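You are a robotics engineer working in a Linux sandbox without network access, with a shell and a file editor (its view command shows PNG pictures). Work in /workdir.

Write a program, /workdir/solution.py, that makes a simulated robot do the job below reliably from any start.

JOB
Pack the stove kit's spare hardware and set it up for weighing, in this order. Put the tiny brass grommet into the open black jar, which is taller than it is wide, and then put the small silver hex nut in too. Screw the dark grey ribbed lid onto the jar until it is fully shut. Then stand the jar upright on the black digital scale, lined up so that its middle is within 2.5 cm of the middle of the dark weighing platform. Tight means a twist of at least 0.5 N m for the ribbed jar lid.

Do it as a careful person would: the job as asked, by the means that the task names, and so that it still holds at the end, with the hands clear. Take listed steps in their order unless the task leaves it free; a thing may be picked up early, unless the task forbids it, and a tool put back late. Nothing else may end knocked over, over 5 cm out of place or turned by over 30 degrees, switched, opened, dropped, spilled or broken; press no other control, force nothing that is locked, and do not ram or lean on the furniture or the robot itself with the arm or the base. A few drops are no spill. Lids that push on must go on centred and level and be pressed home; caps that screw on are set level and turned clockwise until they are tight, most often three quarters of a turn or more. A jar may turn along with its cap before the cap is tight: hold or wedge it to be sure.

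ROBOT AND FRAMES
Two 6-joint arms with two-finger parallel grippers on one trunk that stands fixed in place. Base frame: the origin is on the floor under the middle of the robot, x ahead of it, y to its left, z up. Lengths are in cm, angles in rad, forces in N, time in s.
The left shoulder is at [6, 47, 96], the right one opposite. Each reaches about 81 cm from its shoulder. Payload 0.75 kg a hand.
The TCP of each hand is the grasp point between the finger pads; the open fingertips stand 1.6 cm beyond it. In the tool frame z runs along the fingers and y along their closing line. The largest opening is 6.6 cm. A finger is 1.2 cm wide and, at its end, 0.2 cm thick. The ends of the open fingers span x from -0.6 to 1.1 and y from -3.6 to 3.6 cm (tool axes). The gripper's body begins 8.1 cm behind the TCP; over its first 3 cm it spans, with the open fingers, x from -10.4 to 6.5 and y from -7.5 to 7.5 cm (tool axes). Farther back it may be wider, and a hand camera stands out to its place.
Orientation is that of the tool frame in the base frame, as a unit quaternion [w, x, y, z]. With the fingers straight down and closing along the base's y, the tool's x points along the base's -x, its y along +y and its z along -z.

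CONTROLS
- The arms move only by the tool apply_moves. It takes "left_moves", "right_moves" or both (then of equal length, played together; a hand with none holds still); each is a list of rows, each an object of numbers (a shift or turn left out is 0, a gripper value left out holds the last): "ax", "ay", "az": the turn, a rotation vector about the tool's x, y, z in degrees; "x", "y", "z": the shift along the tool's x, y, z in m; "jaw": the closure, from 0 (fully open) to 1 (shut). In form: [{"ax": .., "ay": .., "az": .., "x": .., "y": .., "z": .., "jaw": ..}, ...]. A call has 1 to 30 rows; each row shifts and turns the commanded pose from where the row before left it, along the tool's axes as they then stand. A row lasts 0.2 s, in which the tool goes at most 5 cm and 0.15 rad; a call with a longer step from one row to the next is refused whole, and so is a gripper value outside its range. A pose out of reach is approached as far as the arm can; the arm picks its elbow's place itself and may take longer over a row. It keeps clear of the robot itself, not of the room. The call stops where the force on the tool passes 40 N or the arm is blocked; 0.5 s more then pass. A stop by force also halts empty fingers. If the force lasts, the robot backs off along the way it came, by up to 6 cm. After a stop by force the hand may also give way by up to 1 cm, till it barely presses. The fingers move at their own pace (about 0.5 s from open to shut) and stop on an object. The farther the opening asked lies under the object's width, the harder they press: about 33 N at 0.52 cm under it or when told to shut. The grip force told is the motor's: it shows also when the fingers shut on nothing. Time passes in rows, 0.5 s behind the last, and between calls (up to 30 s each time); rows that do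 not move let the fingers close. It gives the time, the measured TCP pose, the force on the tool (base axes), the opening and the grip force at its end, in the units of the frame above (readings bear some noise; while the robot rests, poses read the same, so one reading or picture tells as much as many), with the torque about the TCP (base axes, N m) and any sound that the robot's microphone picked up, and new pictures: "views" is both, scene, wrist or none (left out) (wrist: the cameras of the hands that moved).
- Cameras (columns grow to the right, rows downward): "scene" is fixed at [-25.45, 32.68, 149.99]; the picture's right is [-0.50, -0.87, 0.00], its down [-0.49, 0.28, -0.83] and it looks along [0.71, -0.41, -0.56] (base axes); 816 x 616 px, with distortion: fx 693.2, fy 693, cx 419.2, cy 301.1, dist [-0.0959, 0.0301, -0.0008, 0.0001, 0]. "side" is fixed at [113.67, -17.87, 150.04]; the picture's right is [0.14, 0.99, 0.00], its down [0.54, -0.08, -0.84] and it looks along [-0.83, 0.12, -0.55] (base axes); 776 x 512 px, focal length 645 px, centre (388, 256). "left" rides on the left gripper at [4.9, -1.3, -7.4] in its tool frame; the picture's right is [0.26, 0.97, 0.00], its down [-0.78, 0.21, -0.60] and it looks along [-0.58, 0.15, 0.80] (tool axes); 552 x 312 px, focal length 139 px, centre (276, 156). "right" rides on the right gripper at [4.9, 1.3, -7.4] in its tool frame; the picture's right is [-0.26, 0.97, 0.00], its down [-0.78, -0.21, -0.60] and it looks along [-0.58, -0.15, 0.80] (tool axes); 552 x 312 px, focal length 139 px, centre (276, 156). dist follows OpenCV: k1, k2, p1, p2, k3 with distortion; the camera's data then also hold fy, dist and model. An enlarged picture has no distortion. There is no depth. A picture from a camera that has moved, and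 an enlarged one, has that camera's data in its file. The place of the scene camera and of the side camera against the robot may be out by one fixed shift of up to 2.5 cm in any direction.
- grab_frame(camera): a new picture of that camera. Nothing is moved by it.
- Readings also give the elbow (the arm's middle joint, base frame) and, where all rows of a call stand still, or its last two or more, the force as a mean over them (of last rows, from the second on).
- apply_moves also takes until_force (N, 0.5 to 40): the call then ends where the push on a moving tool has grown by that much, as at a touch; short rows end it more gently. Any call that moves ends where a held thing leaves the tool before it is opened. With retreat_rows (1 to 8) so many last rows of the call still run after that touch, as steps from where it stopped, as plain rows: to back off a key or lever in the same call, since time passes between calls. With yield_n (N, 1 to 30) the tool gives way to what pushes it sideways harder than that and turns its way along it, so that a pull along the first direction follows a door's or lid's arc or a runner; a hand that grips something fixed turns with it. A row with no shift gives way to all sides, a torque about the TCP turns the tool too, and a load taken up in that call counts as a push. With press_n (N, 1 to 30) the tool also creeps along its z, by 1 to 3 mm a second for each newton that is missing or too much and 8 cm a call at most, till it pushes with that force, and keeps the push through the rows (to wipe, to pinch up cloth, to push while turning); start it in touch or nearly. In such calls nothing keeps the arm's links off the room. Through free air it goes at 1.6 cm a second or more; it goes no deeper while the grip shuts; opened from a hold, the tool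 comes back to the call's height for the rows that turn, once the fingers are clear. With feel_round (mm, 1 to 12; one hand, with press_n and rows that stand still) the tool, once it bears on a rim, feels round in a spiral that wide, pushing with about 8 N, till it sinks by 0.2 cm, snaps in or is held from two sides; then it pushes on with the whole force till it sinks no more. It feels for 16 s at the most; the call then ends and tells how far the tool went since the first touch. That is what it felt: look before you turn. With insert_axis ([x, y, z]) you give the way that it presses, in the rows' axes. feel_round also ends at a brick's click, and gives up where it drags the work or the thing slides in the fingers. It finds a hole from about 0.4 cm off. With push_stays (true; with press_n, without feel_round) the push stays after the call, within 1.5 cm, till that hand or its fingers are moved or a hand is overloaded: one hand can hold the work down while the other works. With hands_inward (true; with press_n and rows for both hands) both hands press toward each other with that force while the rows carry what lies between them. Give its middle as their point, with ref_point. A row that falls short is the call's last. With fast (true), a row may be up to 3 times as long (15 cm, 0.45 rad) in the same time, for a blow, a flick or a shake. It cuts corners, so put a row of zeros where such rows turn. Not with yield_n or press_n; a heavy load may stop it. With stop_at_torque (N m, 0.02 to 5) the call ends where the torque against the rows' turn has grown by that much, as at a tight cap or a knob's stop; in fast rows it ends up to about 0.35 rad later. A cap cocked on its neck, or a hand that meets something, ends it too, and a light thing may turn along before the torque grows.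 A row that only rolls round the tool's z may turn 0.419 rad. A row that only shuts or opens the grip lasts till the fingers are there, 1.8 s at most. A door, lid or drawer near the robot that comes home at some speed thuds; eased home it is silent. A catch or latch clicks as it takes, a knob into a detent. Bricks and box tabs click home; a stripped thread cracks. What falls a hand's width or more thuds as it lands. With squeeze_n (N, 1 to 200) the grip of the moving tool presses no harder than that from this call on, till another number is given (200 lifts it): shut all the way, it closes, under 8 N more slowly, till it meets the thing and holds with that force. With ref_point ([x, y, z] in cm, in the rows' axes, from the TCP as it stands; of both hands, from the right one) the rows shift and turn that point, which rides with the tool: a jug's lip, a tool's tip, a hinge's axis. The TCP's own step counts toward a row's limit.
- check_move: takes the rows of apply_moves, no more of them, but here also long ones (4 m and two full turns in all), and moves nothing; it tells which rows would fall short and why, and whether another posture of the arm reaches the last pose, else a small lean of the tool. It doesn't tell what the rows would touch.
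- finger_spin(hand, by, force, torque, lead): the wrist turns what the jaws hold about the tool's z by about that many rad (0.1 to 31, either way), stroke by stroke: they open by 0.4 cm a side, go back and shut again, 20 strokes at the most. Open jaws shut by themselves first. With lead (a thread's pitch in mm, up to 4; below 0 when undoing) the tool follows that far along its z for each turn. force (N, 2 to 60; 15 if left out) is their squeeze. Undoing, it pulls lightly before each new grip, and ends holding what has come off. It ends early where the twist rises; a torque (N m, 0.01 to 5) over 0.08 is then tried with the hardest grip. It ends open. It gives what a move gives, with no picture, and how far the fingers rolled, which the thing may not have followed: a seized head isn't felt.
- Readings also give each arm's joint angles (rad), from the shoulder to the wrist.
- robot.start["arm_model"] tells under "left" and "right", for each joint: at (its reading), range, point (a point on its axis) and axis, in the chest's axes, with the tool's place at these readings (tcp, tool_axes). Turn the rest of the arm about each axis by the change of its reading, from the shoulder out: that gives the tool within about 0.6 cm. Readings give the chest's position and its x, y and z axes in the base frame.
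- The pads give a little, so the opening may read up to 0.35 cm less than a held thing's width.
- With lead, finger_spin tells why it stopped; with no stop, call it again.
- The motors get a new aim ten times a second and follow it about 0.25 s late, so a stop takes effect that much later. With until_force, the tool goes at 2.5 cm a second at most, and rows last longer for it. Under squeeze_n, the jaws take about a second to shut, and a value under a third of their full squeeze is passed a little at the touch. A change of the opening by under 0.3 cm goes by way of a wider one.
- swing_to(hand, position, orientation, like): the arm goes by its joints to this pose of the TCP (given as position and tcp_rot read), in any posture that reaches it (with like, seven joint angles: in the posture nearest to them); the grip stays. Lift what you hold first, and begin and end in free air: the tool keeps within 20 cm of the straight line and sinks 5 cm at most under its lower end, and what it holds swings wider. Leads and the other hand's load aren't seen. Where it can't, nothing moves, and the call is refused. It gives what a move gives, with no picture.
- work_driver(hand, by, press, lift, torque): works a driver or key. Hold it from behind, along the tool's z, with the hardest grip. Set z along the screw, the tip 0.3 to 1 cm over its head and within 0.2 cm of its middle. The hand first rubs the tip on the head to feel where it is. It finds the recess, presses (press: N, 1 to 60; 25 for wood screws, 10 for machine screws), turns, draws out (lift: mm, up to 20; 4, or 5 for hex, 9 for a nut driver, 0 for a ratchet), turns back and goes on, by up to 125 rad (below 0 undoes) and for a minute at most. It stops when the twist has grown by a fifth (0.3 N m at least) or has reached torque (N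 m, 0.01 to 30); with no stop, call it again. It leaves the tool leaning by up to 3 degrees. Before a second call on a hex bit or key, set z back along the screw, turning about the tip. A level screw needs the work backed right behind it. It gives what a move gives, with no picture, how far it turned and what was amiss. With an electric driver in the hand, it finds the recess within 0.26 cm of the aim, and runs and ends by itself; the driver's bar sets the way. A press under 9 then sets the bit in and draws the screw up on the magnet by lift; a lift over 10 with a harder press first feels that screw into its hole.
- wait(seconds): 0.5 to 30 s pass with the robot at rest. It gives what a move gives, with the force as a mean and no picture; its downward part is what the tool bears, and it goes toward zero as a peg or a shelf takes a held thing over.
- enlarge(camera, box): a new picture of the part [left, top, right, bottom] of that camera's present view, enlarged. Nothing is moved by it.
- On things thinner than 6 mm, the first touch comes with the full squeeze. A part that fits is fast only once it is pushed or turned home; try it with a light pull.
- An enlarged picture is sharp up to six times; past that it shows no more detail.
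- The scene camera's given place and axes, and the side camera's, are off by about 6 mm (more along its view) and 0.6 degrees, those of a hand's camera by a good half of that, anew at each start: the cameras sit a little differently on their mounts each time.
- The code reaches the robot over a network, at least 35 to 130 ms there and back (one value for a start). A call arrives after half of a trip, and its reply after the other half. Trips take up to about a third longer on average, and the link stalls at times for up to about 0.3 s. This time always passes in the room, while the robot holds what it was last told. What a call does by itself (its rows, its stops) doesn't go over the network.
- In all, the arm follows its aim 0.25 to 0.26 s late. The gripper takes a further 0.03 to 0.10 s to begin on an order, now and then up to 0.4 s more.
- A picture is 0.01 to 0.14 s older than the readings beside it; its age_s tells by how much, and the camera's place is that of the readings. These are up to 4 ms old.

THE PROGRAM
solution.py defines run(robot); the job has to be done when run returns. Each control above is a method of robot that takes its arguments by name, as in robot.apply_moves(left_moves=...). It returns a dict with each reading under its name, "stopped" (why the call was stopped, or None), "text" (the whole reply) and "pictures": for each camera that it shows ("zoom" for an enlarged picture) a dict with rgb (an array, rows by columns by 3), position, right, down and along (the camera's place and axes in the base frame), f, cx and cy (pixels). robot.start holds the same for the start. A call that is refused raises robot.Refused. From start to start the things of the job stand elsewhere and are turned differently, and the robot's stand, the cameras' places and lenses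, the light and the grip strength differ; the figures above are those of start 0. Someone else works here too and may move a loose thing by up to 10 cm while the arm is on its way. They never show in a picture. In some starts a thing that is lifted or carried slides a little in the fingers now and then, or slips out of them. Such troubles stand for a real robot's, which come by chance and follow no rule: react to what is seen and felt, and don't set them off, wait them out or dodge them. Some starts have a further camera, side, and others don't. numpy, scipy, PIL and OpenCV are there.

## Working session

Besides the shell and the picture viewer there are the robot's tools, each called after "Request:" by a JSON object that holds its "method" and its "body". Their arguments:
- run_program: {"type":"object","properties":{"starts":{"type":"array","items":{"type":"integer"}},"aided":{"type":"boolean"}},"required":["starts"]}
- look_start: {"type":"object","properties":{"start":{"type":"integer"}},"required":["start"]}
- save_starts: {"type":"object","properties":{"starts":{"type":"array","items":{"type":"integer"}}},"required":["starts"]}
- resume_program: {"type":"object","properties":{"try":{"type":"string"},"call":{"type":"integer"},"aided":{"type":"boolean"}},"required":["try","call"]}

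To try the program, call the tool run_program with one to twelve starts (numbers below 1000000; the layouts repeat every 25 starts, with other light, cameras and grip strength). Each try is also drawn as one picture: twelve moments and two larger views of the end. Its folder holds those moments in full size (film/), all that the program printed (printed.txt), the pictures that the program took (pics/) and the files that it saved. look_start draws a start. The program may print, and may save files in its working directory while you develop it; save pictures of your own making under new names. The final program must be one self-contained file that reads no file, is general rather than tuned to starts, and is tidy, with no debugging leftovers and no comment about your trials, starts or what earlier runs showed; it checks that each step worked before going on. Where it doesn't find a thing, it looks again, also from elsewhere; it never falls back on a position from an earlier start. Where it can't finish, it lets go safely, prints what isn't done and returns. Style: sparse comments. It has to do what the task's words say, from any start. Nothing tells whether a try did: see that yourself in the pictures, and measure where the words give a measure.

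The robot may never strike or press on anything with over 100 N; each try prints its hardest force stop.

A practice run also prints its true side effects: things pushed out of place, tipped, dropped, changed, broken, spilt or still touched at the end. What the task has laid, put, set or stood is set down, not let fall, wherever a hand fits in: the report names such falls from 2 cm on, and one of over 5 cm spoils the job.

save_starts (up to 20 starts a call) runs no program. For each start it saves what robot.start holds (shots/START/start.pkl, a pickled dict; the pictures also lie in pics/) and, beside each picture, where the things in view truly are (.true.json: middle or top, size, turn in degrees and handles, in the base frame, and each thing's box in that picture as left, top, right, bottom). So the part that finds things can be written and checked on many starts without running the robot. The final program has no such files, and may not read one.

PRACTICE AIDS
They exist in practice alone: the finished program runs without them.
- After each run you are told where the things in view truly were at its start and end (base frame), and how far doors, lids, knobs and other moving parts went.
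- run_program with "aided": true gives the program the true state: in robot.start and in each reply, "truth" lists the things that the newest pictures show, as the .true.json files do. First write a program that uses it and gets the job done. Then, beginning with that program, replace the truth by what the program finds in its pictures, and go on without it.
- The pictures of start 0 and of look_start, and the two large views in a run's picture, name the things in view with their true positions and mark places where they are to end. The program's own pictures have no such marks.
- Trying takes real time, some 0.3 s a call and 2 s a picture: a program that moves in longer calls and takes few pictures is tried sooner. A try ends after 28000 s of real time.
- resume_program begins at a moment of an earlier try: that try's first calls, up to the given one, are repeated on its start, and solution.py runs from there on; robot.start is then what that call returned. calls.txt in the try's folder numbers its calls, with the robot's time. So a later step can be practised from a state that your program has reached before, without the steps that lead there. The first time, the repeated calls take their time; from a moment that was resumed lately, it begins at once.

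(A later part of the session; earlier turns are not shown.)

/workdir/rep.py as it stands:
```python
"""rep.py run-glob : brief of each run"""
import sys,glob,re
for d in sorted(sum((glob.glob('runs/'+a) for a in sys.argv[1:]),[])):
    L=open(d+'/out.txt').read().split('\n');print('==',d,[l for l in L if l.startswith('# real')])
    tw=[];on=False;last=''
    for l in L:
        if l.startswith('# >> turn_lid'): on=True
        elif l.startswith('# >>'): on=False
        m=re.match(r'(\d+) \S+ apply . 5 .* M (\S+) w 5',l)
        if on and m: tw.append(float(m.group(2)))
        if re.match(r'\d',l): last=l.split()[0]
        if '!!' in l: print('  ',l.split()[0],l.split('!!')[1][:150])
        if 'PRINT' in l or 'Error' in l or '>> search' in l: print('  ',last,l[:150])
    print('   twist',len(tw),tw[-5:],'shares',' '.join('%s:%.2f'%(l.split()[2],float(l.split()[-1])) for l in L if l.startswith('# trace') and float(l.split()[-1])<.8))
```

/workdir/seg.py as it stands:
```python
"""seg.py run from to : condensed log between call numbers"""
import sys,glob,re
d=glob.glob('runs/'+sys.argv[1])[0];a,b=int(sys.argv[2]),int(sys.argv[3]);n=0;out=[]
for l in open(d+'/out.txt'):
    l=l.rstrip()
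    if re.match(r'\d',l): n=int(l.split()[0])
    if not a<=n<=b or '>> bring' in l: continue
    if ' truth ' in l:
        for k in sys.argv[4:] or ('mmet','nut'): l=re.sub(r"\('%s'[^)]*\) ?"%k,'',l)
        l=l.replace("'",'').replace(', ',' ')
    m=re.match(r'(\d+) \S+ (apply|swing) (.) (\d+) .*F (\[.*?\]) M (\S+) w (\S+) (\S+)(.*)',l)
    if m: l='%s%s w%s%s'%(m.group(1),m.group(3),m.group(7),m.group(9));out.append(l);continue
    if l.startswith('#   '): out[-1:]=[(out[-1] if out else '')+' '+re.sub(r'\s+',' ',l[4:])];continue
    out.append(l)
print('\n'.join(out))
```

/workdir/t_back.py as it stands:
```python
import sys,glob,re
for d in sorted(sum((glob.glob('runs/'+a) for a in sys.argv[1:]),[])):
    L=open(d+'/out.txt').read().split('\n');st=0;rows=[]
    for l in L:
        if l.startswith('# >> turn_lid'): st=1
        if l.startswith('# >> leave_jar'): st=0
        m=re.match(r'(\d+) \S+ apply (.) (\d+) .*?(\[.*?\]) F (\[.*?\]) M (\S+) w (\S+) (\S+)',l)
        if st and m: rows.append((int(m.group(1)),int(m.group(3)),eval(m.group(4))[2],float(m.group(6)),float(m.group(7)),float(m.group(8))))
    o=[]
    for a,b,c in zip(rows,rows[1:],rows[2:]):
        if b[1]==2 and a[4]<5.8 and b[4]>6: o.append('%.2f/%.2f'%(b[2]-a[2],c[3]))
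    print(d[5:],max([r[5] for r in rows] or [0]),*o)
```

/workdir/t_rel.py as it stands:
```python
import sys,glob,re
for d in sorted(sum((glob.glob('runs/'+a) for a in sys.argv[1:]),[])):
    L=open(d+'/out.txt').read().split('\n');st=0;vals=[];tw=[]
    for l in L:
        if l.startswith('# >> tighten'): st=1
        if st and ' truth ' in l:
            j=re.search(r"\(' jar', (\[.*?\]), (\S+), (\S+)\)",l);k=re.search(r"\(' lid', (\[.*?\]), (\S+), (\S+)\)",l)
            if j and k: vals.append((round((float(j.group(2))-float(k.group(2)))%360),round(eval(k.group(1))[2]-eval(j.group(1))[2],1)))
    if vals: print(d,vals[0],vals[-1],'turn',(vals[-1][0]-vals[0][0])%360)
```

Request:
{"method": "run_program", "body": {"starts": [200,201,202,203,204,205,206,207,208,209,210,211], "aided": true}}

```text
start 200: the program ran to its end; ended at 392 s after 251 calls; force stops 0; side effects: none; picture: runs/024_start200/film.png
truly, at the start (base frame, cm): brass grommet middle [42.5, 33.2, 86.4], turned 156.0 degrees; black parts jar middle [34.4, 13.9, 89.8], turned 111.0 degrees; nut middle [34.9, 3.6, 86.4], turned 108.0 degrees; scale platform top [62.2, 14.0, 87.8], turned -90.0 degrees; ribbed jar lid middle [43.0, 3.0, 86.8], turned -90.0 degrees; shallow black cup middle [52.8, 31.6, 87.1], turned -90.0 degrees; scale power button middle [54.2, 18.3, 87.6], slid to -0.0 (shut 0.0, open 0.2); teaspoon middle [50.5, -15.0, 86.7], turned -87.0 degrees; scale tare button middle [54.2, 9.7, 87.6], slid to -0.0 (shut 0.0, open 0.2); aluminium pot middle [61.1, 31.3, 89.1], turned -90.0 degrees; aluminium heat sheet middle [59.4, 38.0, 86.1], turned -90.0 degrees; enamel mug middle [60.0, -12.0, 90.0], turned -120.0 degrees; black digital scale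 middle [60.0, 14.0, 86.9], turned -90.0 degrees; small mesh pot stand middle [63.9, 41.8, 88.0], turned -62.0 degrees; white bottle cap middle [64.0, 0.5, 86.7], turned -90.0 degrees; sponge middle [54.0, -31.5, 87.6]
truly, at the end (base frame, cm): brass grommet middle [63.0, 13.6, 88.6], turned 148.0 degrees; black parts jar middle [62.0, 14.4, 91.6], turned 130.0 degrees; nut middle [61.9, 14.4, 88.9], turned 114.0 degrees; scale platform top [62.2, 14.0, 87.8], turned -90.0 degrees; shallow black cup middle [52.8, 31.6, 87.1], turned -90.0 degrees; sponge middle [54.0, -31.5, 87.6]; teaspoon middle [50.5, -15.0, 86.7], turned -87.0 degrees; aluminium heat sheet middle [59.4, 38.0, 86.1], turned -90.0 degrees; scale power button middle [54.2, 18.3, 87.6], slid to -0.0 (shut 0.0, open 0.2); aluminium pot middle [61.1, 31.3, 89.1], turned -90.0 degrees; small mesh pot stand middle [63.9, 41.8, 88.0], turned -62.0 degrees; ribbed jar lid middle [62.0, 14.4, 94.9], turned 29.0 degrees; scale tare button middle [54.2, 9.7, 87.6], slid to -0.0 (shut 0.0, open 0.2)
truly, parts that move: scale power button slides from 0 (shut) to 2 (open) mm: -0 at the start, -0 to -0 on the way, -0 at the end; scale tare button slides from 0 (shut) to 2 (open) mm: -0 at the start, -0 to -0 on the way, -0 at the end; thermometer power button slides from 0 (shut) to 2 (open) mm: -0 at the start, -0 to -0 on the way, -0 at the end; thermometer unit button slides from 0 (shut) to 2 (open) mm: -0 at the start, -0 to -0 on the way, -0 at the end; kit bin lid turns from 0 (shut) to 110 (open) degrees: -0 at the start, -0 to -0 on the way, -0 at the end
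The job is done.

start 201: the program ran to its end; ended at 405 s after 250 calls; force stops 0; side effects: none; picture: runs/024_start201/film.png
truly, at the start (base frame, cm): brass grommet middle [37.1, 25.9, 86.4], turned -154.0 degrees; black parts jar middle [33.3, 11.6, 89.8], turned 14.0 degrees; nut middle [26.0, 7.6, 86.4], turned 92.0 degrees; scale platform top [62.2, 19.0, 87.8], turned -90.0 degrees; ribbed jar lid middle [43.0, 8.0, 86.8], turned -90.0 degrees; scale power button middle [54.2, 23.3, 87.6], slid to -0.0 (shut 0.0, open 0.2); shallow black cup middle [52.8, 36.6, 87.1], turned -90.0 degrees; scale tare button middle [54.2, 14.7, 87.6], slid to -0.0 (shut 0.0, open 0.2); teaspoon middle [50.5, -10.0, 86.7], turned -87.0 degrees; black digital scale middle [60.0, 19.0, 86.9], turned -90.0 degrees; aluminium pot middle [61.1, 36.3, 89.1], turned -90.0 degrees; enamel mug middle [60.0, -7.0, 90.0], turned -120.0 degrees; aluminium heat sheet middle [59.4, 42.9, 86.1], turned -90.0 degrees; sponge middle [54.0, -26.5, 87.6]; thermometer probe middle [75.6, 32.2, 98.1], turned -90.0 degrees; white bottle cap middle [64.0, 5.5, 86.7], turned -90.0 degrees
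truly, at the end (base frame, cm): brass grommet middle [61.6, 19.8, 88.6], turned -136.0 degrees; black parts jar middle [62.0, 19.2, 91.6], turned 46.0 degrees; nut middle [62.3, 19.1, 89.0], turned 48.0 degrees; scale platform top [62.2, 19.0, 87.8], turned -90.0 degrees; shallow black cup middle [52.8, 36.6, 87.1], turned -90.0 degrees; sponge middle [54.0, -26.5, 87.6]; scale power button middle [54.2, 23.3, 87.6], slid to -0.0 (shut 0.0, open 0.2); aluminium heat sheet middle [59.4, 42.9, 86.1], turned -90.0 degrees; aluminium pot middle [61.1, 36.3, 89.1], turned -90.0 degrees; teaspoon middle [50.5, -10.0, 86.7], turned -87.0 degrees; scale tare button middle [54.2, 14.7, 87.6], slid to -0.0 (shut 0.0, open 0.2); ribbed jar lid middle [62.0, 19.2, 94.9], turned 36.0 degrees
truly, parts that move: scale power button slides from 0 (shut) to 2 (open) mm: -0 at the start, -0 to -0 on the way, -0 at the end; scale tare button slides from 0 (shut) to 2 (open) mm: -0 at the start, -0 to -0 on the way, -0 at the end; thermometer power button slides from 0 (shut) to 2 (open) mm: -0 at the start, -0 to -0 on the way, -0 at the end; thermometer unit button slides from 0 (shut) to 2 (open) mm: -0 at the start, -0 to -0 on the way, -0 at the end; kit bin lid turns from 0 (shut) to 110 (open) degrees: -0 at the start, -0 to -0 on the way, -0 at the end
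The job is done.

start 202: the program ran to its end; ended at 453 s after 281 calls; force stops 0; side effects: none; picture: runs/024_start202/film.png
truly, at the start (base frame, cm): brass grommet middle [29.7, 29.5, 86.4], turned 166.0 degrees; black parts jar middle [33.0, 12.0, 89.8], turned -57.0 degrees; nut middle [34.6, 3.8, 86.4], turned -155.0 degrees; scale platform top [62.2, 14.0, 87.8], turned -90.0 degrees; shallow black cup middle [52.8, 31.6, 87.1], turned -90.0 degrees; scale power button middle [54.2, 18.3, 87.6], slid to -0.0 (shut 0.0, open 0.2); ribbed jar lid middle [43.0, 3.0, 86.8], turned -90.0 degrees; scale tare button middle [54.2, 9.7, 87.6], slid to -0.0 (shut 0.0, open 0.2); aluminium pot middle [61.1, 31.3, 89.1], turned -90.0 degrees; aluminium heat sheet middle [59.4, 38.0, 86.1], turned -90.0 degrees; black digital scale middle [60.0, 14.0, 86.9], turned -90.0 degrees; sponge middle [54.0, -31.5, 87.6]; small mesh pot stand middle [63.9, 41.8, 88.0], turned -62.0 degrees; thermometer probe middle [75.6, 27.2, 98.1], turned -90.0 degrees
truly, at the end (base frame, cm): brass grommet middle [61.9, 15.2, 88.6], turned 159.0 degrees; black parts jar middle [62.2, 14.7, 91.6], turned -47.0 degrees; nut middle [62.1, 14.5, 89.1], turned 64.0 degrees; scale platform top [62.2, 14.0, 87.8], turned -90.0 degrees; sponge middle [54.0, -31.5, 87.6]; shallow black cup middle [52.8, 31.6, 87.1], turned -90.0 degrees; teaspoon middle [50.5, -15.0, 86.7], turned -87.0 degrees; scale power button middle [54.2, 18.3, 87.6], slid to -0.0 (shut 0.0, open 0.2); aluminium heat sheet middle [59.4, 38.0, 86.1], turned -90.0 degrees; aluminium pot middle [61.1, 31.3, 89.1], turned -90.0 degrees; scale tare button middle [54.2, 9.7, 87.6], slid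 to -0.0 (shut 0.0, open 0.2); ribbed jar lid middle [62.2, 14.7, 94.9], turned 13.0 degrees; small mesh pot stand middle [63.9, 41.8, 88.0], turned -62.0 degrees
truly, parts that move: scale power button slides from 0 (shut) to 2 (open) mm: -0 at the start, -0 to -0 on the way, -0 at the end; scale tare button slides from 0 (shut) to 2 (open) mm: -0 at the start, -0 to -0 on the way, -0 at the end; thermometer power button slides from 0 (shut) to 2 (open) mm: -0 at the start, -0 to -0 on the way, -0 at the end; thermometer unit button slides from 0 (shut) to 2 (open) mm: -0 at the start, -0 to -0 on the way, -0 at the end; kit bin lid turns from 0 (shut) to 110 (open) degrees: -0 at the start, -0 to -0 on the way, -0 at the end
Trouble: the jar slips in the holding hand.
The job is done.

start 203: the program ran to its end; ended at 424 s after 269 calls; force stops 0; side effects: none; picture: runs/024_start203/film.png
truly, at the start (base frame, cm): brass grommet middle [27.4, 13.7, 86.4], turned 102.0 degrees; black parts jar middle [32.3, 1.6, 89.8], turned -88.0 degrees; nut middle [33.5, 8.1, 86.4], turned 148.0 degrees; scale platform top [62.2, 9.0, 87.8], turned -90.0 degrees; ribbed jar lid middle [43.0, -2.0, 86.8], turned -90.0 degrees; scale power button middle [54.2, 13.3, 87.6], slid to -0.0 (shut 0.0, open 0.2); shallow black cup middle [52.8, 26.6, 87.1], turned -90.0 degrees; teaspoon middle [50.5, -20.0, 86.7], turned -87.0 degrees; scale tare button middle [54.2, 4.7, 87.6], slid to -0.0 (shut 0.0, open 0.2); enamel mug middle [60.0, -17.0, 90.0], turned -120.0 degrees; aluminium pot middle [61.1, 26.3, 89.1], turned -90.0 degrees; black digital scale middle [60.0, 9.0, 86.9], turned -90.0 degrees; aluminium heat sheet middle [59.4, 33.0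, 86.1], turned -90.0 degrees; white bottle cap middle [64.0, -4.5, 86.7], turned -90.0 degrees; sponge middle [54.0, -36.5, 87.6]
truly, at the end (base frame, cm): brass grommet middle [62.1, 9.4, 88.6], turned 121.0 degrees; black parts jar middle [62.1, 9.3, 91.6], turned -65.0 degrees; nut middle [61.5, 9.5, 89.1], turned -147.0 degrees; scale platform top [62.2, 9.0, 87.8], turned -90.0 degrees; sponge middle [54.0, -36.5, 87.6]; teaspoon middle [50.5, -20.0, 86.7], turned -87.0 degrees; shallow black cup middle [52.8, 26.6, 87.1], turned -90.0 degrees; aluminium heat sheet middle [59.4, 33.0, 86.1], turned -90.0 degrees; aluminium pot middle [61.1, 26.3, 89.1], turned -90.0 degrees; scale power button middle [54.2, 13.3, 87.6], slid to -0.0 (shut 0.0, open 0.2); enamel mug middle [60.0, -17.0, 90.0], turned -120.0 degrees; small mesh pot stand middle [63.9, 36.8, 88.0], turned -62.0 degrees; steel tea infuser middle [65.0, -28.5, 91.2], turned -90.0 degrees
truly, parts that move: scale power button slides from 0 (shut) to 2 (open) mm: -0 at the start, -0 to -0 on the way, -0 at the end; scale tare button slides from 0 (shut) to 2 (open) mm: -0 at the start, -0 to -0 on the way, -0 at the end; thermometer power button slides from 0 (shut) to 2 (open) mm: -0 at the start, -0 to -0 on the way, -0 at the end; thermometer unit button slides from 0 (shut) to 2 (open) mm: -0 at the start, -0 to -0 on the way, -0 at the end; kit bin lid turns from 0 (shut) to 110 (open) degrees: -0 at the start, -0 to -0 on the way, -0 at the end
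The job is done.

start 204: the program ran to its end; ended at 427 s after 258 calls; force stops 0; side effects: none; picture: runs/024_start204/film.png
truly, at the start (base frame, cm): brass grommet middle [33.3, 20.8, 86.4], turned -69.0 degrees; black parts jar middle [31.0, 14.6, 89.8], turned -125.0 degrees; nut middle [29.9, 8.3, 86.4], turned -58.0 degrees; scale platform top [62.2, 14.0, 87.8], turned -90.0 degrees; shallow black cup middle [52.8, 31.6, 87.1], turned -90.0 degrees; scale power button middle [54.2, 18.3, 87.6], slid to -0.0 (shut 0.0, open 0.2); ribbed jar lid middle [43.0, 3.0, 86.8], turned -90.0 degrees; scale tare button middle [54.2, 9.7, 87.6], slid to -0.0 (shut 0.0, open 0.2); aluminium pot middle [61.1, 31.3, 89.1], turned -90.0 degrees; aluminium heat sheet middle [59.4, 38.0, 86.1], turned -90.0 degrees; sponge middle [54.0, -31.5, 87.6]; black digital scale middle [60.0, 14.0, 86.9], turned -90.0 degrees; small mesh pot stand middle [63.9, 41.8, 88.0], turned -62.0 degrees
truly, at the end (base frame, cm): brass grommet middle [61.9, 14.0, 88.6], turned 10.0 degrees; black parts jar middle [62.0, 14.2, 91.6], turned -104.0 degrees; nut middle [63.1, 13.7, 89.0], turned -107.0 degrees; scale platform top [62.2, 14.0, 87.8], turned -90.0 degrees; sponge middle [54.0, -31.5, 87.6]; shallow black cup middle [52.8, 31.6, 87.1], turned -90.0 degrees; teaspoon middle [50.5, -15.0, 86.7], turned -87.0 degrees; scale power button middle [54.2, 18.3, 87.6], slid to -0.0 (shut 0.0, open 0.2); aluminium heat sheet middle [59.4, 38.0, 86.1], turned -90.0 degrees; aluminium pot middle [61.1, 31.3, 89.1], turned -90.0 degrees; small mesh pot stand middle [63.9, 41.8, 88.0], turned -62.0 degrees
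truly, parts that move: scale power button slides from 0 (shut) to 2 (open) mm: -0 at the start, -0 to -0 on the way, -0 at the end; scale tare button slides from 0 (shut) to 2 (open) mm: -0 at the start, -0 to -0 on the way, -0 at the end; thermometer power button slides from 0 (shut) to 2 (open) mm: -0 at the start, -0 to -0 on the way, -0 at the end; thermometer unit button slides from 0 (shut) to 2 (open) mm: -0 at the start, -0 to -0 on the way, -0 at the end; kit bin lid turns from 0 (shut) to 110 (open) degrees: -0 at the start, -0 to -0 on the way, -0 at the end
The job is done.

start 205: the program ran to its end; ended at 404 s after 259 calls; force stops 0; side effects: none; picture: runs/024_start205/film.png
truly, at the start (base frame, cm): brass grommet middle [31.3, 22.3, 86.4], turned -20.0 degrees; black parts jar middle [39.1, 15.5, 89.8], turned 169.0 degrees; nut middle [35.7, 4.6, 86.4], turned -164.0 degrees; scale platform top [62.2, 14.0, 87.8], turned -90.0 degrees; shallow black cup middle [52.8, 31.6, 87.1], turned -90.0 degrees; scale power button middle [54.2, 18.3, 87.6], slid to -0.0 (shut 0.0, open 0.2); aluminium pot middle [61.1, 31.3, 89.1], turned -90.0 degrees; aluminium heat sheet middle [59.4, 38.0, 86.1], turned -90.0 degrees; ribbed jar lid middle [43.0, 3.0, 86.8], turned -90.0 degrees; scale tare button middle [54.2, 9.7, 87.6], slid to -0.0 (shut 0.0, open 0.2); sponge middle [54.0, -31.5, 87.6]; black digital scale middle [60.0, 14.0, 86.9], turned -90.0 degrees; small mesh pot stand middle [63.9, 41.8, 88.0], turned -62.0 degrees; thermometer probe middle [75.6, 27.2, 98.1], turned -90.0 degrees
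truly, at the end (base frame, cm): brass grommet middle [61.9, 14.6, 88.6], turned -15.0 degrees; black parts jar middle [62.1, 14.4, 91.6], turned 172.0 degrees; nut middle [63.2, 14.4, 89.0], turned -100.0 degrees; scale platform top [62.2, 14.0, 87.8], turned -90.0 degrees; sponge middle [54.0, -31.5, 87.6]; shallow black cup middle [52.8, 31.6, 87.1], turned -90.0 degrees; teaspoon middle [50.5, -15.0, 86.7], turned -87.0 degrees; scale power button middle [54.2, 18.3, 87.6], slid to -0.0 (shut 0.0, open 0.2); aluminium heat sheet middle [59.4, 38.0, 86.1], turned -90.0 degrees; aluminium pot middle [61.1, 31.3, 89.1], turned -90.0 degrees; small mesh pot stand middle [63.9, 41.8, 88.0], turned -62.0 degrees; scale tare button middle [54.2, 9.7, 87.6], slid to -0.0 (shut 0.0, open 0.2); ribbed jar lid middle [62.1, 14.4, 94.9], turned 16.0 degrees
truly, parts that move: scale power button slides from 0 (shut) to 2 (open) mm: -0 at the start, -0 to -0 on the way, -0 at the end; scale tare button slides from 0 (shut) to 2 (open) mm: -0 at the start, -0 to -0 on the way, -0 at the end; thermometer power button slides from 0 (shut) to 2 (open) mm: -0 at the start, -0 to -0 on the way, -0 at the end; thermometer unit button slides from 0 (shut) to 2 (open) mm: -0 at the start, -0 to -0 on the way, -0 at the end; kit bin lid turns from 0 (shut) to 110 (open) degrees: -0 at the start, -0 to -0 on the way, -0 at the end
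The job is done.

start 206: the program ran to its end; ended at 448 s after 281 calls; force stops 0; side effects: none; picture: runs/024_start206/film.png
truly, at the start (base frame, cm): brass grommet middle [34.1, 15.8, 86.4], turned -106.0 degrees; black parts jar middle [48.9, 13.7, 89.8], turned -95.0 degrees; nut middle [36.8, 7.3, 86.4], turned 165.0 degrees; scale platform top [67.2, 14.0, 87.8], turned -90.0 degrees; ribbed jar lid middle [48.0, 3.0, 86.8], turned -90.0 degrees; shallow black cup middle [57.8, 31.6, 87.1], turned -90.0 degrees; scale power button middle [59.2, 18.3, 87.6], slid to -0.0 (shut 0.0, open 0.2); teaspoon middle [55.5, -15.0, 86.7], turned -87.0 degrees; scale tare button middle [59.2, 9.7, 87.6], slid to -0.0 (shut 0.0, open 0.2); aluminium pot middle [66.1, 31.3, 89.1], turned -90.0 degrees; aluminium heat sheet middle [64.4, 37.9, 86.1], turned -90.0 degrees; black digital scale middle [65.0, 14.0, 86.9], turned -90.0 degrees; enamel mug middle [65.0, -12.0, 90.0], turned -120.0 degrees
truly, at the end (base frame, cm): brass grommet middle [66.7, 14.6, 88.6], turned -91.0 degrees; black parts jar middle [67.1, 14.4, 91.6], turned -92.0 degrees; nut middle [67.9, 13.8, 89.0], turned -121.0 degrees; scale platform top [67.2, 14.0, 87.8], turned -90.0 degrees; sponge middle [59.0, -31.5, 87.6]; shallow black cup middle [57.8, 31.6, 87.1], turned -90.0 degrees; teaspoon middle [55.5, -15.0, 86.7], turned -87.0 degrees; scale power button middle [59.2, 18.3, 87.6], slid to -0.0 (shut 0.0, open 0.2); aluminium heat sheet middle [64.4, 37.9, 86.1], turned -90.0 degrees
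truly, parts that move: scale power button slides from 0 (shut) to 2 (open) mm: -0 at the start, -0 to -0 on the way, -0 at the end; scale tare button slides from 0 (shut) to 2 (open) mm: -0 at the start, -0 to -0 on the way, -0 at the end; thermometer power button slides from 0 (shut) to 2 (open) mm: -0 at the start, -0 to -0 on the way, -0 at the end; thermometer unit button slides from 0 (shut) to 2 (open) mm: -0 at the start, -0 to -0 on the way, -0 at the end; kit bin lid turns from 0 (shut) to 110 (open) degrees: -0 at the start, -0 to -0 on the way, -0 at the end
The job is done.

start 207: the program ran to its end; ended at 437 s after 270 calls; force stops 0; side effects: none; picture: runs/024_start207/film.png
truly, at the start (base frame, cm): brass grommet middle [24.6, 25.0, 86.4], turned 155.0 degrees; black parts jar middle [41.3, 16.5, 89.8], turned 75.0 degrees; nut middle [26.5, 6.9, 86.4], turned -97.0 degrees; scale platform top [62.2, 14.0, 87.8], turned -90.0 degrees; ribbed jar lid middle [43.0, 3.0, 86.8], turned -90.0 degrees; scale power button middle [54.2, 18.3, 87.6], slid to -0.0 (shut 0.0, open 0.2); shallow black cup middle [52.8, 31.6, 87.1], turned -90.0 degrees; scale tare button middle [54.2, 9.7, 87.6], slid to -0.0 (shut 0.0, open 0.2); sponge middle [54.0, -31.5, 87.6]; aluminium pot middle [61.1, 31.3, 89.1], turned -90.0 degrees; black digital scale middle [60.0, 14.0, 86.9], turned -90.0 degrees; aluminium heat sheet middle [59.4, 38.0, 86.1], turned -90.0 degrees
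truly, at the end (base frame, cm): brass grommet middle [61.8, 14.2, 88.6], turned 174.0 degrees; black parts jar middle [62.0, 14.1, 91.6], turned 85.0 degrees; nut middle [61.2, 14.2, 89.1], turned -87.0 degrees; scale platform top [62.2, 14.0, 87.8], turned -90.0 degrees; sponge middle [54.0, -31.5, 87.6]; shallow black cup middle [52.8, 31.6, 87.1], turned -90.0 degrees; teaspoon middle [50.5, -15.0, 86.7], turned -87.0 degrees; scale power button middle [54.2, 18.3, 87.6], slid to -0.0 (shut 0.0, open 0.2); aluminium heat sheet middle [59.4, 38.0, 86.1], turned -90.0 degrees; aluminium pot middle [61.1, 31.3, 89.1], turned -90.0 degrees; small mesh pot stand middle [63.9, 41.8, 88.0], turned -62.0 degrees; scale tare button middle [54.2, 9.7, 87.6], slid to -0.0 (shut 0.0, open 0.2); ribbed jar lid middle [62.0, 14.1, 94.9], turned 26.0 degrees
truly, parts that move: scale power button slides from 0 (shut) to 2 (open) mm: -0 at the start, -0 to -0 on the way, -0 at the end; scale tare button slides from 0 (shut) to 2 (open) mm: -0 at the start, -0 to -0 on the way, -0 at the end; thermometer power button slides from 0 (shut) to 2 (open) mm: -0 at the start, -0 to -0 on the way, -0 at the end; thermometer unit button slides from 0 (shut) to 2 (open) mm: -0 at the start, -0 to -0 on the way, -0 at the end; kit bin lid turns from 0 (shut) to 110 (open) degrees: -0 at the start, -0 to -0 on the way, -0 at the end
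The job is done.

start 208: the program ran to its end; ended at 435 s after 287 calls; force stops 0; side effects: none; picture: runs/024_start208/film.png
truly, at the start (base frame, cm): brass grommet middle [36.5, 19.5, 86.4], turned -12.0 degrees; black parts jar middle [44.8, 18.8, 89.8], turned -88.0 degrees; nut middle [26.8, 10.7, 86.4], turned -4.0 degrees; scale platform top [62.2, 19.0, 87.8], turned -90.0 degrees; shallow black cup middle [52.8, 36.6, 87.1], turned -90.0 degrees; scale power button middle [54.2, 23.3, 87.6], slid to -0.0 (shut 0.0, open 0.2); aluminium pot middle [61.1, 36.3, 89.1], turned -90.0 degrees; aluminium heat sheet middle [59.4, 43.0, 86.1], turned -90.0 degrees; scale tare button middle [54.2, 14.7, 87.6], slid to -0.0 (shut 0.0, open 0.2); small mesh pot stand middle [63.9, 46.8, 88.0], turned -62.0 degrees; ribbed jar lid middle [43.0, 8.0, 86.8], turned -90.0 degrees; black digital scale middle [60.0, 19.0, 86.9], turned -90.0 degrees; thermometer probe middle [75.6, 32.2, 98.1], turned -90.0 degrees; sponge middle [54.0, -26.5, 87.6]; clear water bottle middle [75.2, 32.9, 95.8], turned -90.0 degrees
truly, at the end (base frame, cm): brass grommet middle [61.8, 19.8, 88.6], turned -24.0 degrees; black parts jar middle [62.3, 19.6, 91.6], turned -83.0 degrees; nut middle [63.3, 18.9, 88.6], turned 92.0 degrees; scale platform top [62.2, 19.0, 87.8], turned -90.0 degrees; shallow black cup middle [52.8, 36.6, 87.1], turned -90.0 degrees; sponge middle [54.0, -26.5, 87.6]; scale power button middle [54.2, 23.3, 87.6], slid to -0.0 (shut 0.0, open 0.2); aluminium pot middle [61.1, 36.3, 89.1], turned -90.0 degrees; aluminium heat sheet middle [59.4, 43.0, 86.1], turned -90.0 degrees; teaspoon middle [50.5, -10.0, 86.7],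 turned -87.0 degrees; scale tare button middle [54.2, 14.7, 87.6], slid to -0.0 (shut 0.0, open 0.2); ribbed jar lid middle [62.3, 19.6, 94.9], turned 27.0 degrees; black digital scale middle [60.0, 19.0, 86.9], turned -90.0 degrees; small mesh pot stand middle [63.9, 46.8, 88.0], turned -62.0 degrees
truly, parts that move: scale power button slides from 0 (shut) to 2 (open) mm: -0 at the start, -0 to -0 on the way, -0 at the end; scale tare button slides from 0 (shut) to 2 (open) mm: -0 at the start, -0 to -0 on the way, -0 at the end; thermometer power button slides from 0 (shut) to 2 (open) mm: -0 at the start, -0 to -0 on the way, -0 at the end; thermometer unit button slides from 0 (shut) to 2 (open) mm: -0 at the start, -0 to -0 on the way, -0 at the end; kit bin lid turns from 0 (shut) to 110 (open) degrees: -0 at the start, -0 to -0 on the way, -0 at the end
Trouble: the nut isn't under the hand.
The job is done.

start 209: the program ran to its end; ended at 407 s after 254 calls; force stops 0; side effects: none; picture: runs/024_start209/film.png
truly, at the start (base frame, cm): brass grommet middle [32.5, 13.2, 86.4], turned 161.0 degrees; black parts jar middle [33.1, -2.9, 89.8], turned 35.0 degrees; nut middle [40.1, -10.2, 86.4], turned 139.0 degrees; scale platform top [62.2, -6.0, 87.8], turned -90.0 degrees; ribbed jar lid middle [43.0, -17.0, 86.8], turned -90.0 degrees; shallow black cup middle [52.8, 11.6, 87.1], turned -90.0 degrees; scale power button middle [54.2, -1.7, 87.6], slid to -0.0 (shut 0.0, open 0.2); scale tare button middle [54.2, -10.3, 87.6], slid to -0.0 (shut 0.0, open 0.2); teaspoon middle [50.5, -35.0, 86.7], turned -87.0 degrees; aluminium pot middle [61.1, 11.3, 89.1], turned -90.0 degrees; aluminium heat sheet middle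 [59.4, 17.9, 86.1], turned -90.0 degrees; enamel mug middle [60.0, -32.0, 90.0], turned -120.0 degrees; black digital scale middle [60.0, -6.0, 86.9], turned -90.0 degrees; white bottle cap middle [64.0, -19.5, 86.7], turned -90.0 degrees
truly, at the end (base frame, cm): brass grommet middle [61.4, -5.8, 88.6], turned 53.0 degrees; black parts jar middle [62.3, -6.0, 91.6], turned 14.0 degrees; nut middle [63.3, -6.6, 88.6], turned 78.0 degrees; scale platform top [62.2, -6.0, 87.8], turned -90.0 degrees; teaspoon middle [50.5, -35.0, 86.7], turned -87.0 degrees; sponge middle [54.0, -51.5, 87.6]; enamel mug middle [60.0, -32.0, 90.0], turned -120.0 degrees; square mesh trivet middle [59.5, 44.5, 86.1], turned -82.0 degrees; shallow black cup middle [52.8, 11.6, 87.1], turned -90.0 degrees; aluminium heat sheet middle [59.4, 17.9, 86.1], turned -90.0 degrees; scale tare button middle [54.2, -10.3, 87.6], slid to -0.0 (shut 0.0, open 0.2)
truly, parts that move: scale power button slides from 0 (shut) to 2 (open) mm: -0 at the start, -0 to -0 on the way, -0 at the end; scale tare button slides from 0 (shut) to 2 (open) mm: -0 at the start, -0 to -0 on the way, -0 at the end; lighter trigger slides from 0 (shut) to 3 (open) mm: -0 at the start, -0 to -0 on the way, -0 at the end; thermometer unit button slides from 0 (shut) to 2 (open) mm: -0 at the start, -0 to -0 on the way, -0 at the end; thermometer power button slides from 0 (shut) to 2 (open) mm: -0 at the start, -0 to -0 on the way, -0 at the end; kit bin lid turns from 0 (shut) to 110 (open) degrees: -0 at the start, -0 to -0 on the way, -0 at the end
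The job is done.

start 210: the program ran to its end; ended at 457 s after 305 calls; force stops 0; side effects: none; picture: runs/024_start210/film.png
truly, at the start (base frame, cm): brass grommet middle [34.4, 38.5, 86.4], turned -94.0 degrees; black parts jar middle [42.7, 16.2, 89.8], turned 1.0 degrees; nut middle [36.3, 1.3, 86.4], turned -122.0 degrees; scale platform top [62.2, 19.0, 87.8], turned -90.0 degrees; shallow black cup middle [52.8, 36.6, 87.1], turned -90.0 degrees; scale power button middle [54.2, 23.3, 87.6], slid to -0.0 (shut 0.0, open 0.2); aluminium pot middle [61.1, 36.3, 89.1], turned -90.0 degrees; scale tare button middle [54.2, 14.7, 87.6], slid to -0.0 (shut 0.0, open 0.2); ribbed jar lid middle [43.0, 8.0, 86.8], turned -90.0 degrees; aluminium heat sheet middle [59.4, 43.0, 86.1], turned -90.0 degrees; black digital scale middle [60.0, 19.0, 86.9], turned -90.0 degrees; small mesh pot stand middle [63.9, 46.8, 88.0], turned -62.0 degrees; thermometer probe middle [75.6, 32.2, 98.1], turned -90.0 degrees; sponge middle [54.0, -26.5, 87.6]; clear water bottle middle [75.2, 32.9, 95.8], turned -90.0 degrees; braided probe lead middle [76.3, 31.2, 93.7]
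truly, at the end (base frame, cm): brass grommet middle [61.5, 20.6, 88.6], turned 95.0 degrees; black parts jar middle [61.8, 19.2, 91.6], turned 8.0 degrees; nut middle [62.3, 17.9, 88.6], turned -19.0 degrees; scale platform top [62.2, 19.0, 87.8], turned -90.0 degrees; shallow black cup middle [52.8, 36.6, 87.1], turned -90.0 degrees; sponge middle [54.0, -26.5, 87.6]; scale power button middle [54.2, 23.3, 87.6], slid to -0.0 (shut 0.0, open 0.2); aluminium pot middle [61.1, 36.3, 89.1], turned -90.0 degrees; aluminium heat sheet middle [59.4, 43.0, 86.1], turned -90.0 degrees; scale tare button middle [54.2, 14.7, 87.6], slid to -0.0 (shut 0.0, open 0.2); ribbed jar lid middle [61.8, 19.2, 94.9], turned 28.0 degrees; teaspoon middle [50.5, -10.0, 86.7], turned -87.0 degrees; black digital scale middle [60.0, 19.0, 86.9], turned -90.0 degrees; small mesh pot stand middle [63.9, 46.8, 88.0], turned -62.0 degrees
truly, parts that move: scale power button slides from 0 (shut) to 2 (open) mm: -0 at the start, -0 to -0 on the way, -0 at the end; scale tare button slides from 0 (shut) to 2 (open) mm: -0 at the start, -0 to -0 on the way, -0 at the end; thermometer power button slides from 0 (shut) to 2 (open) mm: -0 at the start, -0 to -0 on the way, -0 at the end; thermometer unit button slides from 0 (shut) to 2 (open) mm: -0 at the start, -0 to -0 on the way, -0 at the end; kit bin lid turns from 0 (shut) to 110 (open) degrees: -0 at the start, -0 to -0 on the way, -0 at the end
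Trouble: the nut isn't under the hand.
The job is done.

start 211: the program ran to its end; ended at 461 s after 287 calls; force stops 0; side effects: none; picture: runs/024_start211/film.png
truly, at the start (base frame, cm): brass grommet middle [41.0, 33.0, 86.4], turned 9.0 degrees; black parts jar middle [31.1, 13.1, 89.8], turned -85.0 degrees; nut middle [25.7, 8.1, 86.4], turned -4.0 degrees; scale platform top [62.2, 19.0, 87.8], turned -90.0 degrees; shallow black cup middle [52.8, 36.6, 87.1], turned -90.0 degrees; scale power button middle [54.2, 23.3, 87.6], slid to -0.0 (shut 0.0, open 0.2); aluminium pot middle [61.1, 36.3, 89.1], turned -90.0 degrees; aluminium heat sheet middle [59.4, 43.0, 86.1], turned -90.0 degrees; scale tare button middle [54.2, 14.7, 87.6], slid to -0.0 (shut 0.0, open 0.2); ribbed jar lid middle [43.0, 8.0, 86.8], turned -90.0 degrees; black digital scale middle [60.0, 19.0, 86.9], turned -90.0 degrees; small mesh pot stand middle [63.9, 46.8, 88.0], turned -62.0 degrees; thermometer probe middle [75.6, 32.2, 98.1], turned -90.0 degrees; sponge middle [54.0, -26.5, 87.6]; clear water bottle middle [75.2, 32.9, 95.8], turned -90.0 degrees; braided probe lead middle [76.3, 31.2, 93.7]
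truly, at the end (base frame, cm): brass grommet middle [61.1, 20.1, 88.6], turned -5.0 degrees; black parts jar middle [61.7, 20.0, 91.6], turned -73.0 degrees; nut middle [62.6, 19.6, 88.6], turned 99.0 degrees; scale platform top [62.2, 19.0, 87.8], turned -90.0 degrees; shallow black cup middle [52.8, 36.6, 87.1], turned -90.0 degrees; sponge middle [54.0, -26.5, 87.6]; scale power button middle [54.2, 23.3, 87.6], slid to -0.0 (shut 0.0, open 0.2); teaspoon middle [50.5, -10.0, 86.7], turned -87.0 degrees; aluminium heat sheet middle [59.4, 43.0, 86.1], turned -90.0 degrees; aluminium pot middle [61.1, 36.3, 89.1], turned -90.0 degrees; scale tare button middle [54.2, 14.7, 87.6], slid to -0.0 (shut 0.0, open 0.2); ribbed jar lid middle [61.7, 20.0, 94.9], turned 15.0 degrees
truly, parts that move: scale power button slides from 0 (shut) to 2 (open) mm: -0 at the start, -0 to -0 on the way, -0 at the end; scale tare button slides from 0 (shut) to 2 (open) mm: -0 at the start, -0 to -0 on the way, -0 at the end; thermometer power button slides from 0 (shut) to 2 (open) mm: -0 at the start, -0 to -0 on the way, -0 at the end; thermometer unit button slides from 0 (shut) to 2 (open) mm: -0 at the start, -0 to -0 on the way, -0 at the end; kit bin lid turns from 0 (shut) to 110 (open) degrees: -0 at the start, -0 to -0 on the way, -0 at the end
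Trouble: a move of the left arm ended early (stopped in row 6 (left hand): the held thing left the tool; the commanded pose is now the measured one).
Trouble: the nut isn't under the hand.
The job is done.
```

```bash
cd /workdir; python rep.py '024*' | cut -c1-200; python t_rel.py '024*'; python t_back.py '024*'; cat > t_steps.py <<'E'
import sys,glob,re
for d in sorted(sum((glob.glob('runs/'+a) for a in sys.argv[1:]),[])):
    L=[l.split() for l in open(d+'/out.txt') if l.startswith('# >> ')]
    print(d[5:],*[(l[2]+':'+l[4] if l[2]=='pick' else l[2]) for l in L if l[2] in('pick','search','lower_lid','turn_lid','look_at_scale','recover')])
E
python t_steps.py '024*'
```

```text
== runs/024_start200 ['# real 788.875']
   251 # PRINT The job is done.
   twist 29 [0.12, 0.08, 0.24, 0.54, 0.87] shares 55:0.79 157:0.79 163:0.57 220:0.71 227:0.73 231:0.73
== runs/024_start201 ['# real 810.361']
   250 # PRINT The job is done.
   twist 29 [0.08, 0.08, 0.21, 0.57, 0.9] shares 162:0.57 217:0.78 224:0.76 229:0.76
== runs/024_start202 ['# real 847.785']
   213 # PRINT Trouble: the jar slips in the holding hand.
   281 # PRINT The job is done.
   twist 31 [0.24, 0.5, 0.53, 0.64, 0.97] shares 167:0.64 237:0.63 257:0.68 261:0.75
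== runs/024_start203 ['# real 830.114']
   269 # PRINT The job is done.
   twist 29 [0.1, 0.09, 0.22, 0.56, 0.84] shares 71:0.80 181:0.58 181:0.76 236:0.73 243:0.69 248:0.71
== runs/024_start204 ['# real 805.311']
   258 # PRINT The job is done.
   twist 29 [0.08, 0.03, 0.22, 0.55, 0.88] shares 46:0.74 166:0.66 223:0.80 230:0.73 234:0.71
== runs/024_start205 ['# real 752.925']
   259 # PRINT The job is done.
   twist 30 [0.01, 0.21, 0.51, 0.8, 0.88] shares 56:0.79 72:0.76 104:0.76 158:0.75 164:0.58 222:0.71 229:0.61 234:0.55
== runs/024_start206 ['# real 821.762']
   281 # PRINT The job is done.
   twist 30 [0.09, 0.19, 0.44, 0.68, 0.87] shares 103:0.80 123:0.77 180:0.78 183:0.79 195:0.60 251:0.79 258:0.76 263:0.66
== runs/024_start207 ['# real 834.08']
   270 # PRINT The job is done.
   twist 29 [0.1, 0.08, 0.21, 0.58, 0.87] shares 182:0.66 245:0.74 249:0.72
== runs/024_start208 ['# real 855.227']
   89 # PRINT Trouble: the nut isn't under the hand.
   287 # PRINT The job is done.
   twist 29 [0.09, 0.05, 0.18, 0.48, 0.79] shares 90:0.00 136:0.77 200:0.63 262:0.73 266:0.75
== runs/024_start209 ['# real 805.708']
   254 # PRINT The job is done.
   twist 29 [0.08, 0.09, 0.17, 0.56, 0.79] shares 70:0.76 150:0.00 153:0.78 165:0.57 232:0.70
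== runs/024_start210 ['# real 891.604']
   90 # PRINT Trouble: the nut isn't under the hand.
   95 # >> search nut
   305 # PRINT The job is done.
   twist 29 [0.07, 0.14, 0.26, 0.5, 0.79] shares 91:0.00 210:0.79 216:0.64 282:0.73 288:0.70
== runs/024_start211 ['# real 870.264']
   91  stopped in row 6 (left hand): the held thing left the tool; the commanded pose is now the measured one
   92 # PRINT Trouble: a move of the left arm ended early (stopped in row 6 (left hand): the held thing left the tool; the commanded pose is now the measure
   101 # PRINT Trouble: the nut isn't under the hand.
   245  left hand out of reach, approached as far as the arm can: row 1 (row 1: the arm can't take that pose from this posture; short by 0.0 cm and 0.052 rad
   287 # PRINT The job is done.
   twist 30 [0.06, 0.19, 0.35, 0.58, 0.9] shares 102:0.00 186:0.80 193:0.62 254:0.79 261:0.73 266:0.75
runs/024_start200 (200, 3.6) (101, 3.3) turn 261
runs/024_start201 (110, 3.6) (10, 3.3) turn 260
runs/024_start202 (35, 3.6) (300, 3.3) turn 265
runs/024_start203 (10, 3.6) (269, 3.3) turn 259
runs/024_start204 (327, 3.6) (227, 3.3) turn 260
runs/024_start205 (252, 3.6) (156, 3.3) turn 264
runs/024_start206 (347, 3.6) (249, 3.3) turn 262
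runs/024_start207 (159, 3.6) (59, 3.3) turn 260
runs/024_start208 (352, 3.6) (250, 3.3) turn 258
runs/024_start209 (106, 3.6) (6, 3.3) turn 260
runs/024_start210 (84, 3.6) (340, 3.3) turn 256
runs/024_start211 (13, 3.6) (272, 3.3) turn 259
024_start200 33.7 -0.01/0.00 -0.03/-0.04 -0.13/0.03 0.01/0.01 0.01/-0.01
024_start201 23.6 0.00/0.08 0.00/0.05 -0.01/0.00 -0.01/0.02 0.01/0.07
024_start202 33.7 -0.07/-0.01 -0.01/-0.04 -0.01/-0.01 -0.07/-0.01 0.00/0.02
024_start203 33.4 0.00/0.01 -0.02/-0.01 -0.01/-0.05 0.01/-0.03 0.00/-0.03
024_start204 33.6 0.01/0.03 0.00/-0.01 0.01/0.00 0.02/0.01 0.00/0.05
024_start205 21.5 0.00/0.01 0.02/0.06 -0.02/0.02 -0.01/-0.02 -0.02/0.04
024_start206 23.4 -0.08/-0.01 -0.11/0.00 -0.01/-0.06 0.01/-0.09 -0.10/-0.07
024_start207 33.7 -0.01/0.00 -0.01/-0.02 0.03/0.06 -0.01/-0.05 0.00/0.02
024_start208 31.5 -0.01/0.02 -0.01/0.01 -0.01/0.01 0.00/0.01 0.01/-0.05
024_start209 22.6 0.01/0.01 -0.03/0.02 -0.01/0.01 0.00/-0.04 0.01/0.05
024_start210 33.5 0.02/-0.05 0.00/0.01 0.00/0.01 -0.01/-0.03 0.00/-0.02
024_start211 28.5 0.02/-0.02 0.01/0.00 0.01/0.02 0.00/0.00 0.02/-0.08
024_start200 pick:grommet pick:nut pick:lid lower_lid turn_lid look_at_scale pick:closed look_at_scale
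024_start201 pick:grommet pick:nut pick:lid lower_lid turn_lid look_at_scale pick:closed look_at_scale
024_start202 pick:grommet pick:nut pick:lid lower_lid turn_lid recover turn_lid look_at_scale pick:closed look_at_scale
024_start203 pick:grommet pick:nut pick:jar pick:lid lower_lid turn_lid look_at_scale pick:closed look_at_scale
024_start204 pick:grommet pick:nut pick:lid lower_lid turn_lid look_at_scale pick:closed look_at_scale
024_start205 pick:grommet pick:nut pick:lid lower_lid turn_lid look_at_scale pick:closed look_at_scale
024_start206 pick:grommet pick:nut pick:jar pick:lid lower_lid turn_lid look_at_scale pick:closed look_at_scale
024_start207 pick:grommet pick:nut pick:jar pick:lid lower_lid turn_lid look_at_scale pick:closed look_at_scale
024_start208 pick:grommet pick:nut recover pick:nut pick:jar pick:lid lower_lid turn_lid look_at_scale pick:closed look_at_scale
024_start209 pick:grommet pick:nut pick:lid lower_lid turn_lid look_at_scale pick:closed look_at_scale
024_start210 pick:grommet pick:nut recover pick:nut search pick:jar pick:lid lower_lid turn_lid look_at_scale pick:closed look_at_scale
024_start211 pick:grommet pick:nut recover pick:nut recover pick:nut pick:lid lower_lid turn_lid look_at_scale pick:closed look_at_scale
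```

```bash
cd /workdir && python seg.py 024_start211 80 112 ' lid' mmet; python seg.py 024_start210 82 102 ' lid' mmet | grep -v miss; python seg.py 024_start208 82 96 ' lid' mmet | grep -v miss;  python seg.py 024_start209 146 153 nut mmet
```

```text
80l w6.57 miss [ 0.08 0.08 -0.07] 0.006 h 11.165 q5 1.367
81 truth ( jar [31.2 13.0 89.8] -87.0 0) (nut [25.7 8.1 86.4] -4.0 0) 
# cand lid [65.  22.4] 0.19 [51.  17.4] 0.10
# cand jar [31.  12.6] 0.78 [20.4  4.4] 0.35
# cand nut [25.6  8. ] 0.67 [50.4 -9.2] 0.32
# trace 82 [ 0.02  -0.037  0.008] 1.0
83l w3.18
84l w3.18 miss [-0.07 -0.01 0.17] 0.004 h 2.927 q5 1.127 settled [-0.07 -0.01 0.17] 0.004
# >> confirm left nut
85 truth ( jar [31.2 13.0 89.8] -87.0 0) (nut [25.7 8.1 86.4] -4.0 0) 
# trace 86 [-0.019 -0.052  0.127] 0.941
# >> take left nut [25.85  8.16 86.97] R(yaw 0.69 tilt 0.00)
87l w3.09 miss [-0.05 -0.05 -0.5 ] 0.004 h 1.798 q5 1.096
88l w3.17 miss [-0.11 0.03 -0.15] 0.007 h 1.799 q5 1.091
89l w1.78
90l w1.78 miss [ 0.12 -0.05 0.34] 0.008 h 2.513 q5 1.124
# >> into_jar left
# >> over_jar left 5
91l w0.0 !! stopped in row 6 (left hand): the held thing left the tool; the commanded pose is now the measured one
92l w0.0
# PRINT Trouble: a move of the left arm ended early (stopped in row 6 (left hand): the held thing left the tool; the commanded pose is now the measured one).
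# >> recover
93l w0.59
# >> put_in nut
# >> pick left nut
94l w6.59
95l w6.59 miss [-0.02 0.06 -0.11] 0.005 h 11.211 q5 1.382
96 truth ( jar [31.2 13.0 89.8] -87.0 0) (nut [25.7 7.9 86.4] -26.0 0) 
# cand lid [64.8 22.2] 0.24 [51.  16.6] 0.09
# cand jar [31.  12.6] 0.77 [20.4  4.2] 0.35
# cand nut [25.6  7.8] 0.67 [50.4 -9.8] 0.23
# trace 97 [ 0.031 -0.017  0.004] 1.0
98l w3.21
99l w3.21 miss [ 0.13 -0.18 -0.13] 0.006 h 3.226 q5 1.138
100l w3.21 settled [-0.02 -0.08 0.07] 0.003
# >> confirm left nut
101 truth ( jar [31.2 13.0 89.8] -87.0 0) (nut [25.0 0.9 86.4] -25.0 0) 
# trace 102 [0. 0. 0.] 0.0
# PRINT Trouble: the nut isn't under the hand.
# >> recover
103l w3.21 miss [-0.21 0.18 0.34] 0.003 h 12.658 q5 1.428
# >> put_in nut
# >> pick left nut
104l w6.61
105l w6.61 miss [-0.13 0.04 0.07] 0.002 h 11.035 q5 1.374
106 truth ( jar [31.2 13.0 89.8] -87.0 0) (nut [25.0 0.9 86.4] -25.0 0) 
# cand lid [64.8 22.2] 0.24 [51.  16.6] 0.09
# cand jar [30.6 12.4] 0.78 [20.6  4.6] 0.33
# cand nut [24.8  0.8] 0.63 [50.4 -9.6] 0.23
# trace 107 [0.027 0.022 0.004] 1.0
108l w6.61 miss [-0.21 0.11 0.25] 0.004 h 12.746 q5 1.431
109l w6.61 miss [-0.05 -0. 0.1 ] 0.003 h 11.002 q5 1.51
110 truth ( jar [31.2 13.0 89.8] -87.0 0) (nut [25.0 0.9 86.4] -25.0 0) 
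# cand lid [42.6  7.6] 0.87 [ 48.8 -14.4] 0.17
# cand jar [30.6 12.2] 0.70 [20.2  4.4] 0.38
# cand nut [24.8  0.8] 0.66 [ 51.4 -17. ] 0.26
# trace 111 [0.019 0.035 0.002] 1.0
112l w3.21
82 truth ( jar [42.7 16.2 89.8] 1.0 0) (nut [36.3 1.3 86.4] -122.0 0) 
# cand lid [42.   8.4] 0.87 [ 49.4 -13.4] 0.24
# cand jar [40.2 14.4] 0.54 [23.6 -5.6] 0.23
# cand nut [35.8  1.6] 0.68 [ 51.2 -16.2] 0.32
# trace 83 [-0.141  0.102 -0.002] 1.0
84l w3.19
86l w3.19
87l w3.19
88l w3.19
89l w3.19 settled [ 0.1 0.01 -0. ] 0.004
# >> confirm left nut
90 truth ( jar [42.7 16.2 89.8] 1.0 0) (nut [29.5 7.0 86.4] -117.0 0) 
# trace 91 [0. 0. 0.] 0.0
# PRINT Trouble: the nut isn't under the hand.
# >> recover
# >> put_in nut
# >> pick left nut
93l w6.59
95 truth ( jar [42.7 16.2 89.8] 1.0 0) (nut [29.5 7.0 86.4] -117.0 0) 
# cand lid [42.   8.4] 0.87 [ 63.4 -16. ] 0.28
# cand jar [40.2 14.2] 0.53 [23.6 -5.8] 0.24
# cand nut [29.4  6.6] 0.32 [ 51.2 -16.2] 0.31
# >> search nut
98 truth ( jar [42.7 16.2 89.8] 1.0 0) (nut [29.5 7.0 86.4] -117.0 0) 
# cand lid [42.2  8.4] 0.87 [57.4 -3.8] 0.20
# cand jar [41.  16.2] 0.72 [21.8  6.8] 0.37
# cand nut [29.   7.2] 0.64 [ 50.4 -13.6] 0.32
# trace 99 [-0.105  0.011  0.001] 1.0
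101 truth ( jar [42.7 16.2 89.8] 1.0 0) (nut [29.5 7.0 86.4] -117.0 0) 
# cand lid [56.4 -5.2] 0.26 [ 49.2 -12.8] 0.21
# cand jar [39.  15.4] 0.62 [21.4  8.2] 0.32
# cand nut [28.8  7.2] 0.63 [50.  -7.8] 0.34
# trace 102 [ 0.095 -0.028  0.003] 1.0
83 truth ( jar [44.8 18.8 89.8] -88.0 0) (nut [26.8 10.7 86.4] -4.0 0) 
# cand lid [55.8 -3.6] 0.24 [41.  6.] 0.20
# cand jar [20.6 12.6] 0.40 [39.4 18.2] 0.29
# cand nut [26.2 10.8] 0.64 [ 50. -14.] 0.36
# trace 84 [0.044 0.064 0.001] 1.0
85l w3.18
87l w3.18
88l w3.18 settled [-0.05 0.02 -0.04] 0.003
# >> confirm left nut
89 truth ( jar [44.8 18.8 89.8] -88.0 0) (nut [28.3 5.3 86.4] -7.0 0) 
# trace 90 [0. 0. 0.] 0.0
# PRINT Trouble: the nut isn't under the hand.
# >> recover
# >> put_in nut
# >> pick left nut
92l w6.52
94 truth ( jar [44.8 18.8 89.8] -88.0 0) (nut [28.3 5.3 86.4] -7.0 0) 
# cand lid [56.  -3.8] 0.24 [ 62.  -15.8] 0.17
# cand jar [20.6 12.4] 0.36 [40.  17.6] 0.31
# cand nut [27.8  5.6] 0.72 [ 50. -14.] 0.34
# trace 95 [-0.023 -0.136  0.002] 1.0
146r w5.4 miss [ 0.02 -0. -0.23] 0.005 h 8.507 q5 1.491
# lowered 0.028
147r w6.59
# >> lid_is_level right 1.014
148r w6.59 miss [ 0.07 0.1 -0.07] 0.003 h 11.972 q5 1.613
149 truth ( jar [31.7 -2.3 89.8] 36.0 0) ( lid [31.7 -2.3 93.4] -70.0 0)
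# trace 150 [ 0.11   0.099 -0.01 ] 0.0
# trace 150 [-1.459  0.723  0.118 -0.    -0.   ] 0.937
# CHECKPOINT 4 call 150 time 226.0
# >> tighten
151r w6.59 miss [-0.01 -0.04 -0.18] 0.006 h 12.778 q5 1.63
152 truth ( jar [31.7 -2.3 89.8] 36.0 0) ( lid [31.7 -2.3 93.4] -70.0 0)
# cand closed jar [31.8 -2.4] 0.87 [ 63.2 -19.4] 0.51
# trace 153 [0.169 0.263 0.102] 0.781
```

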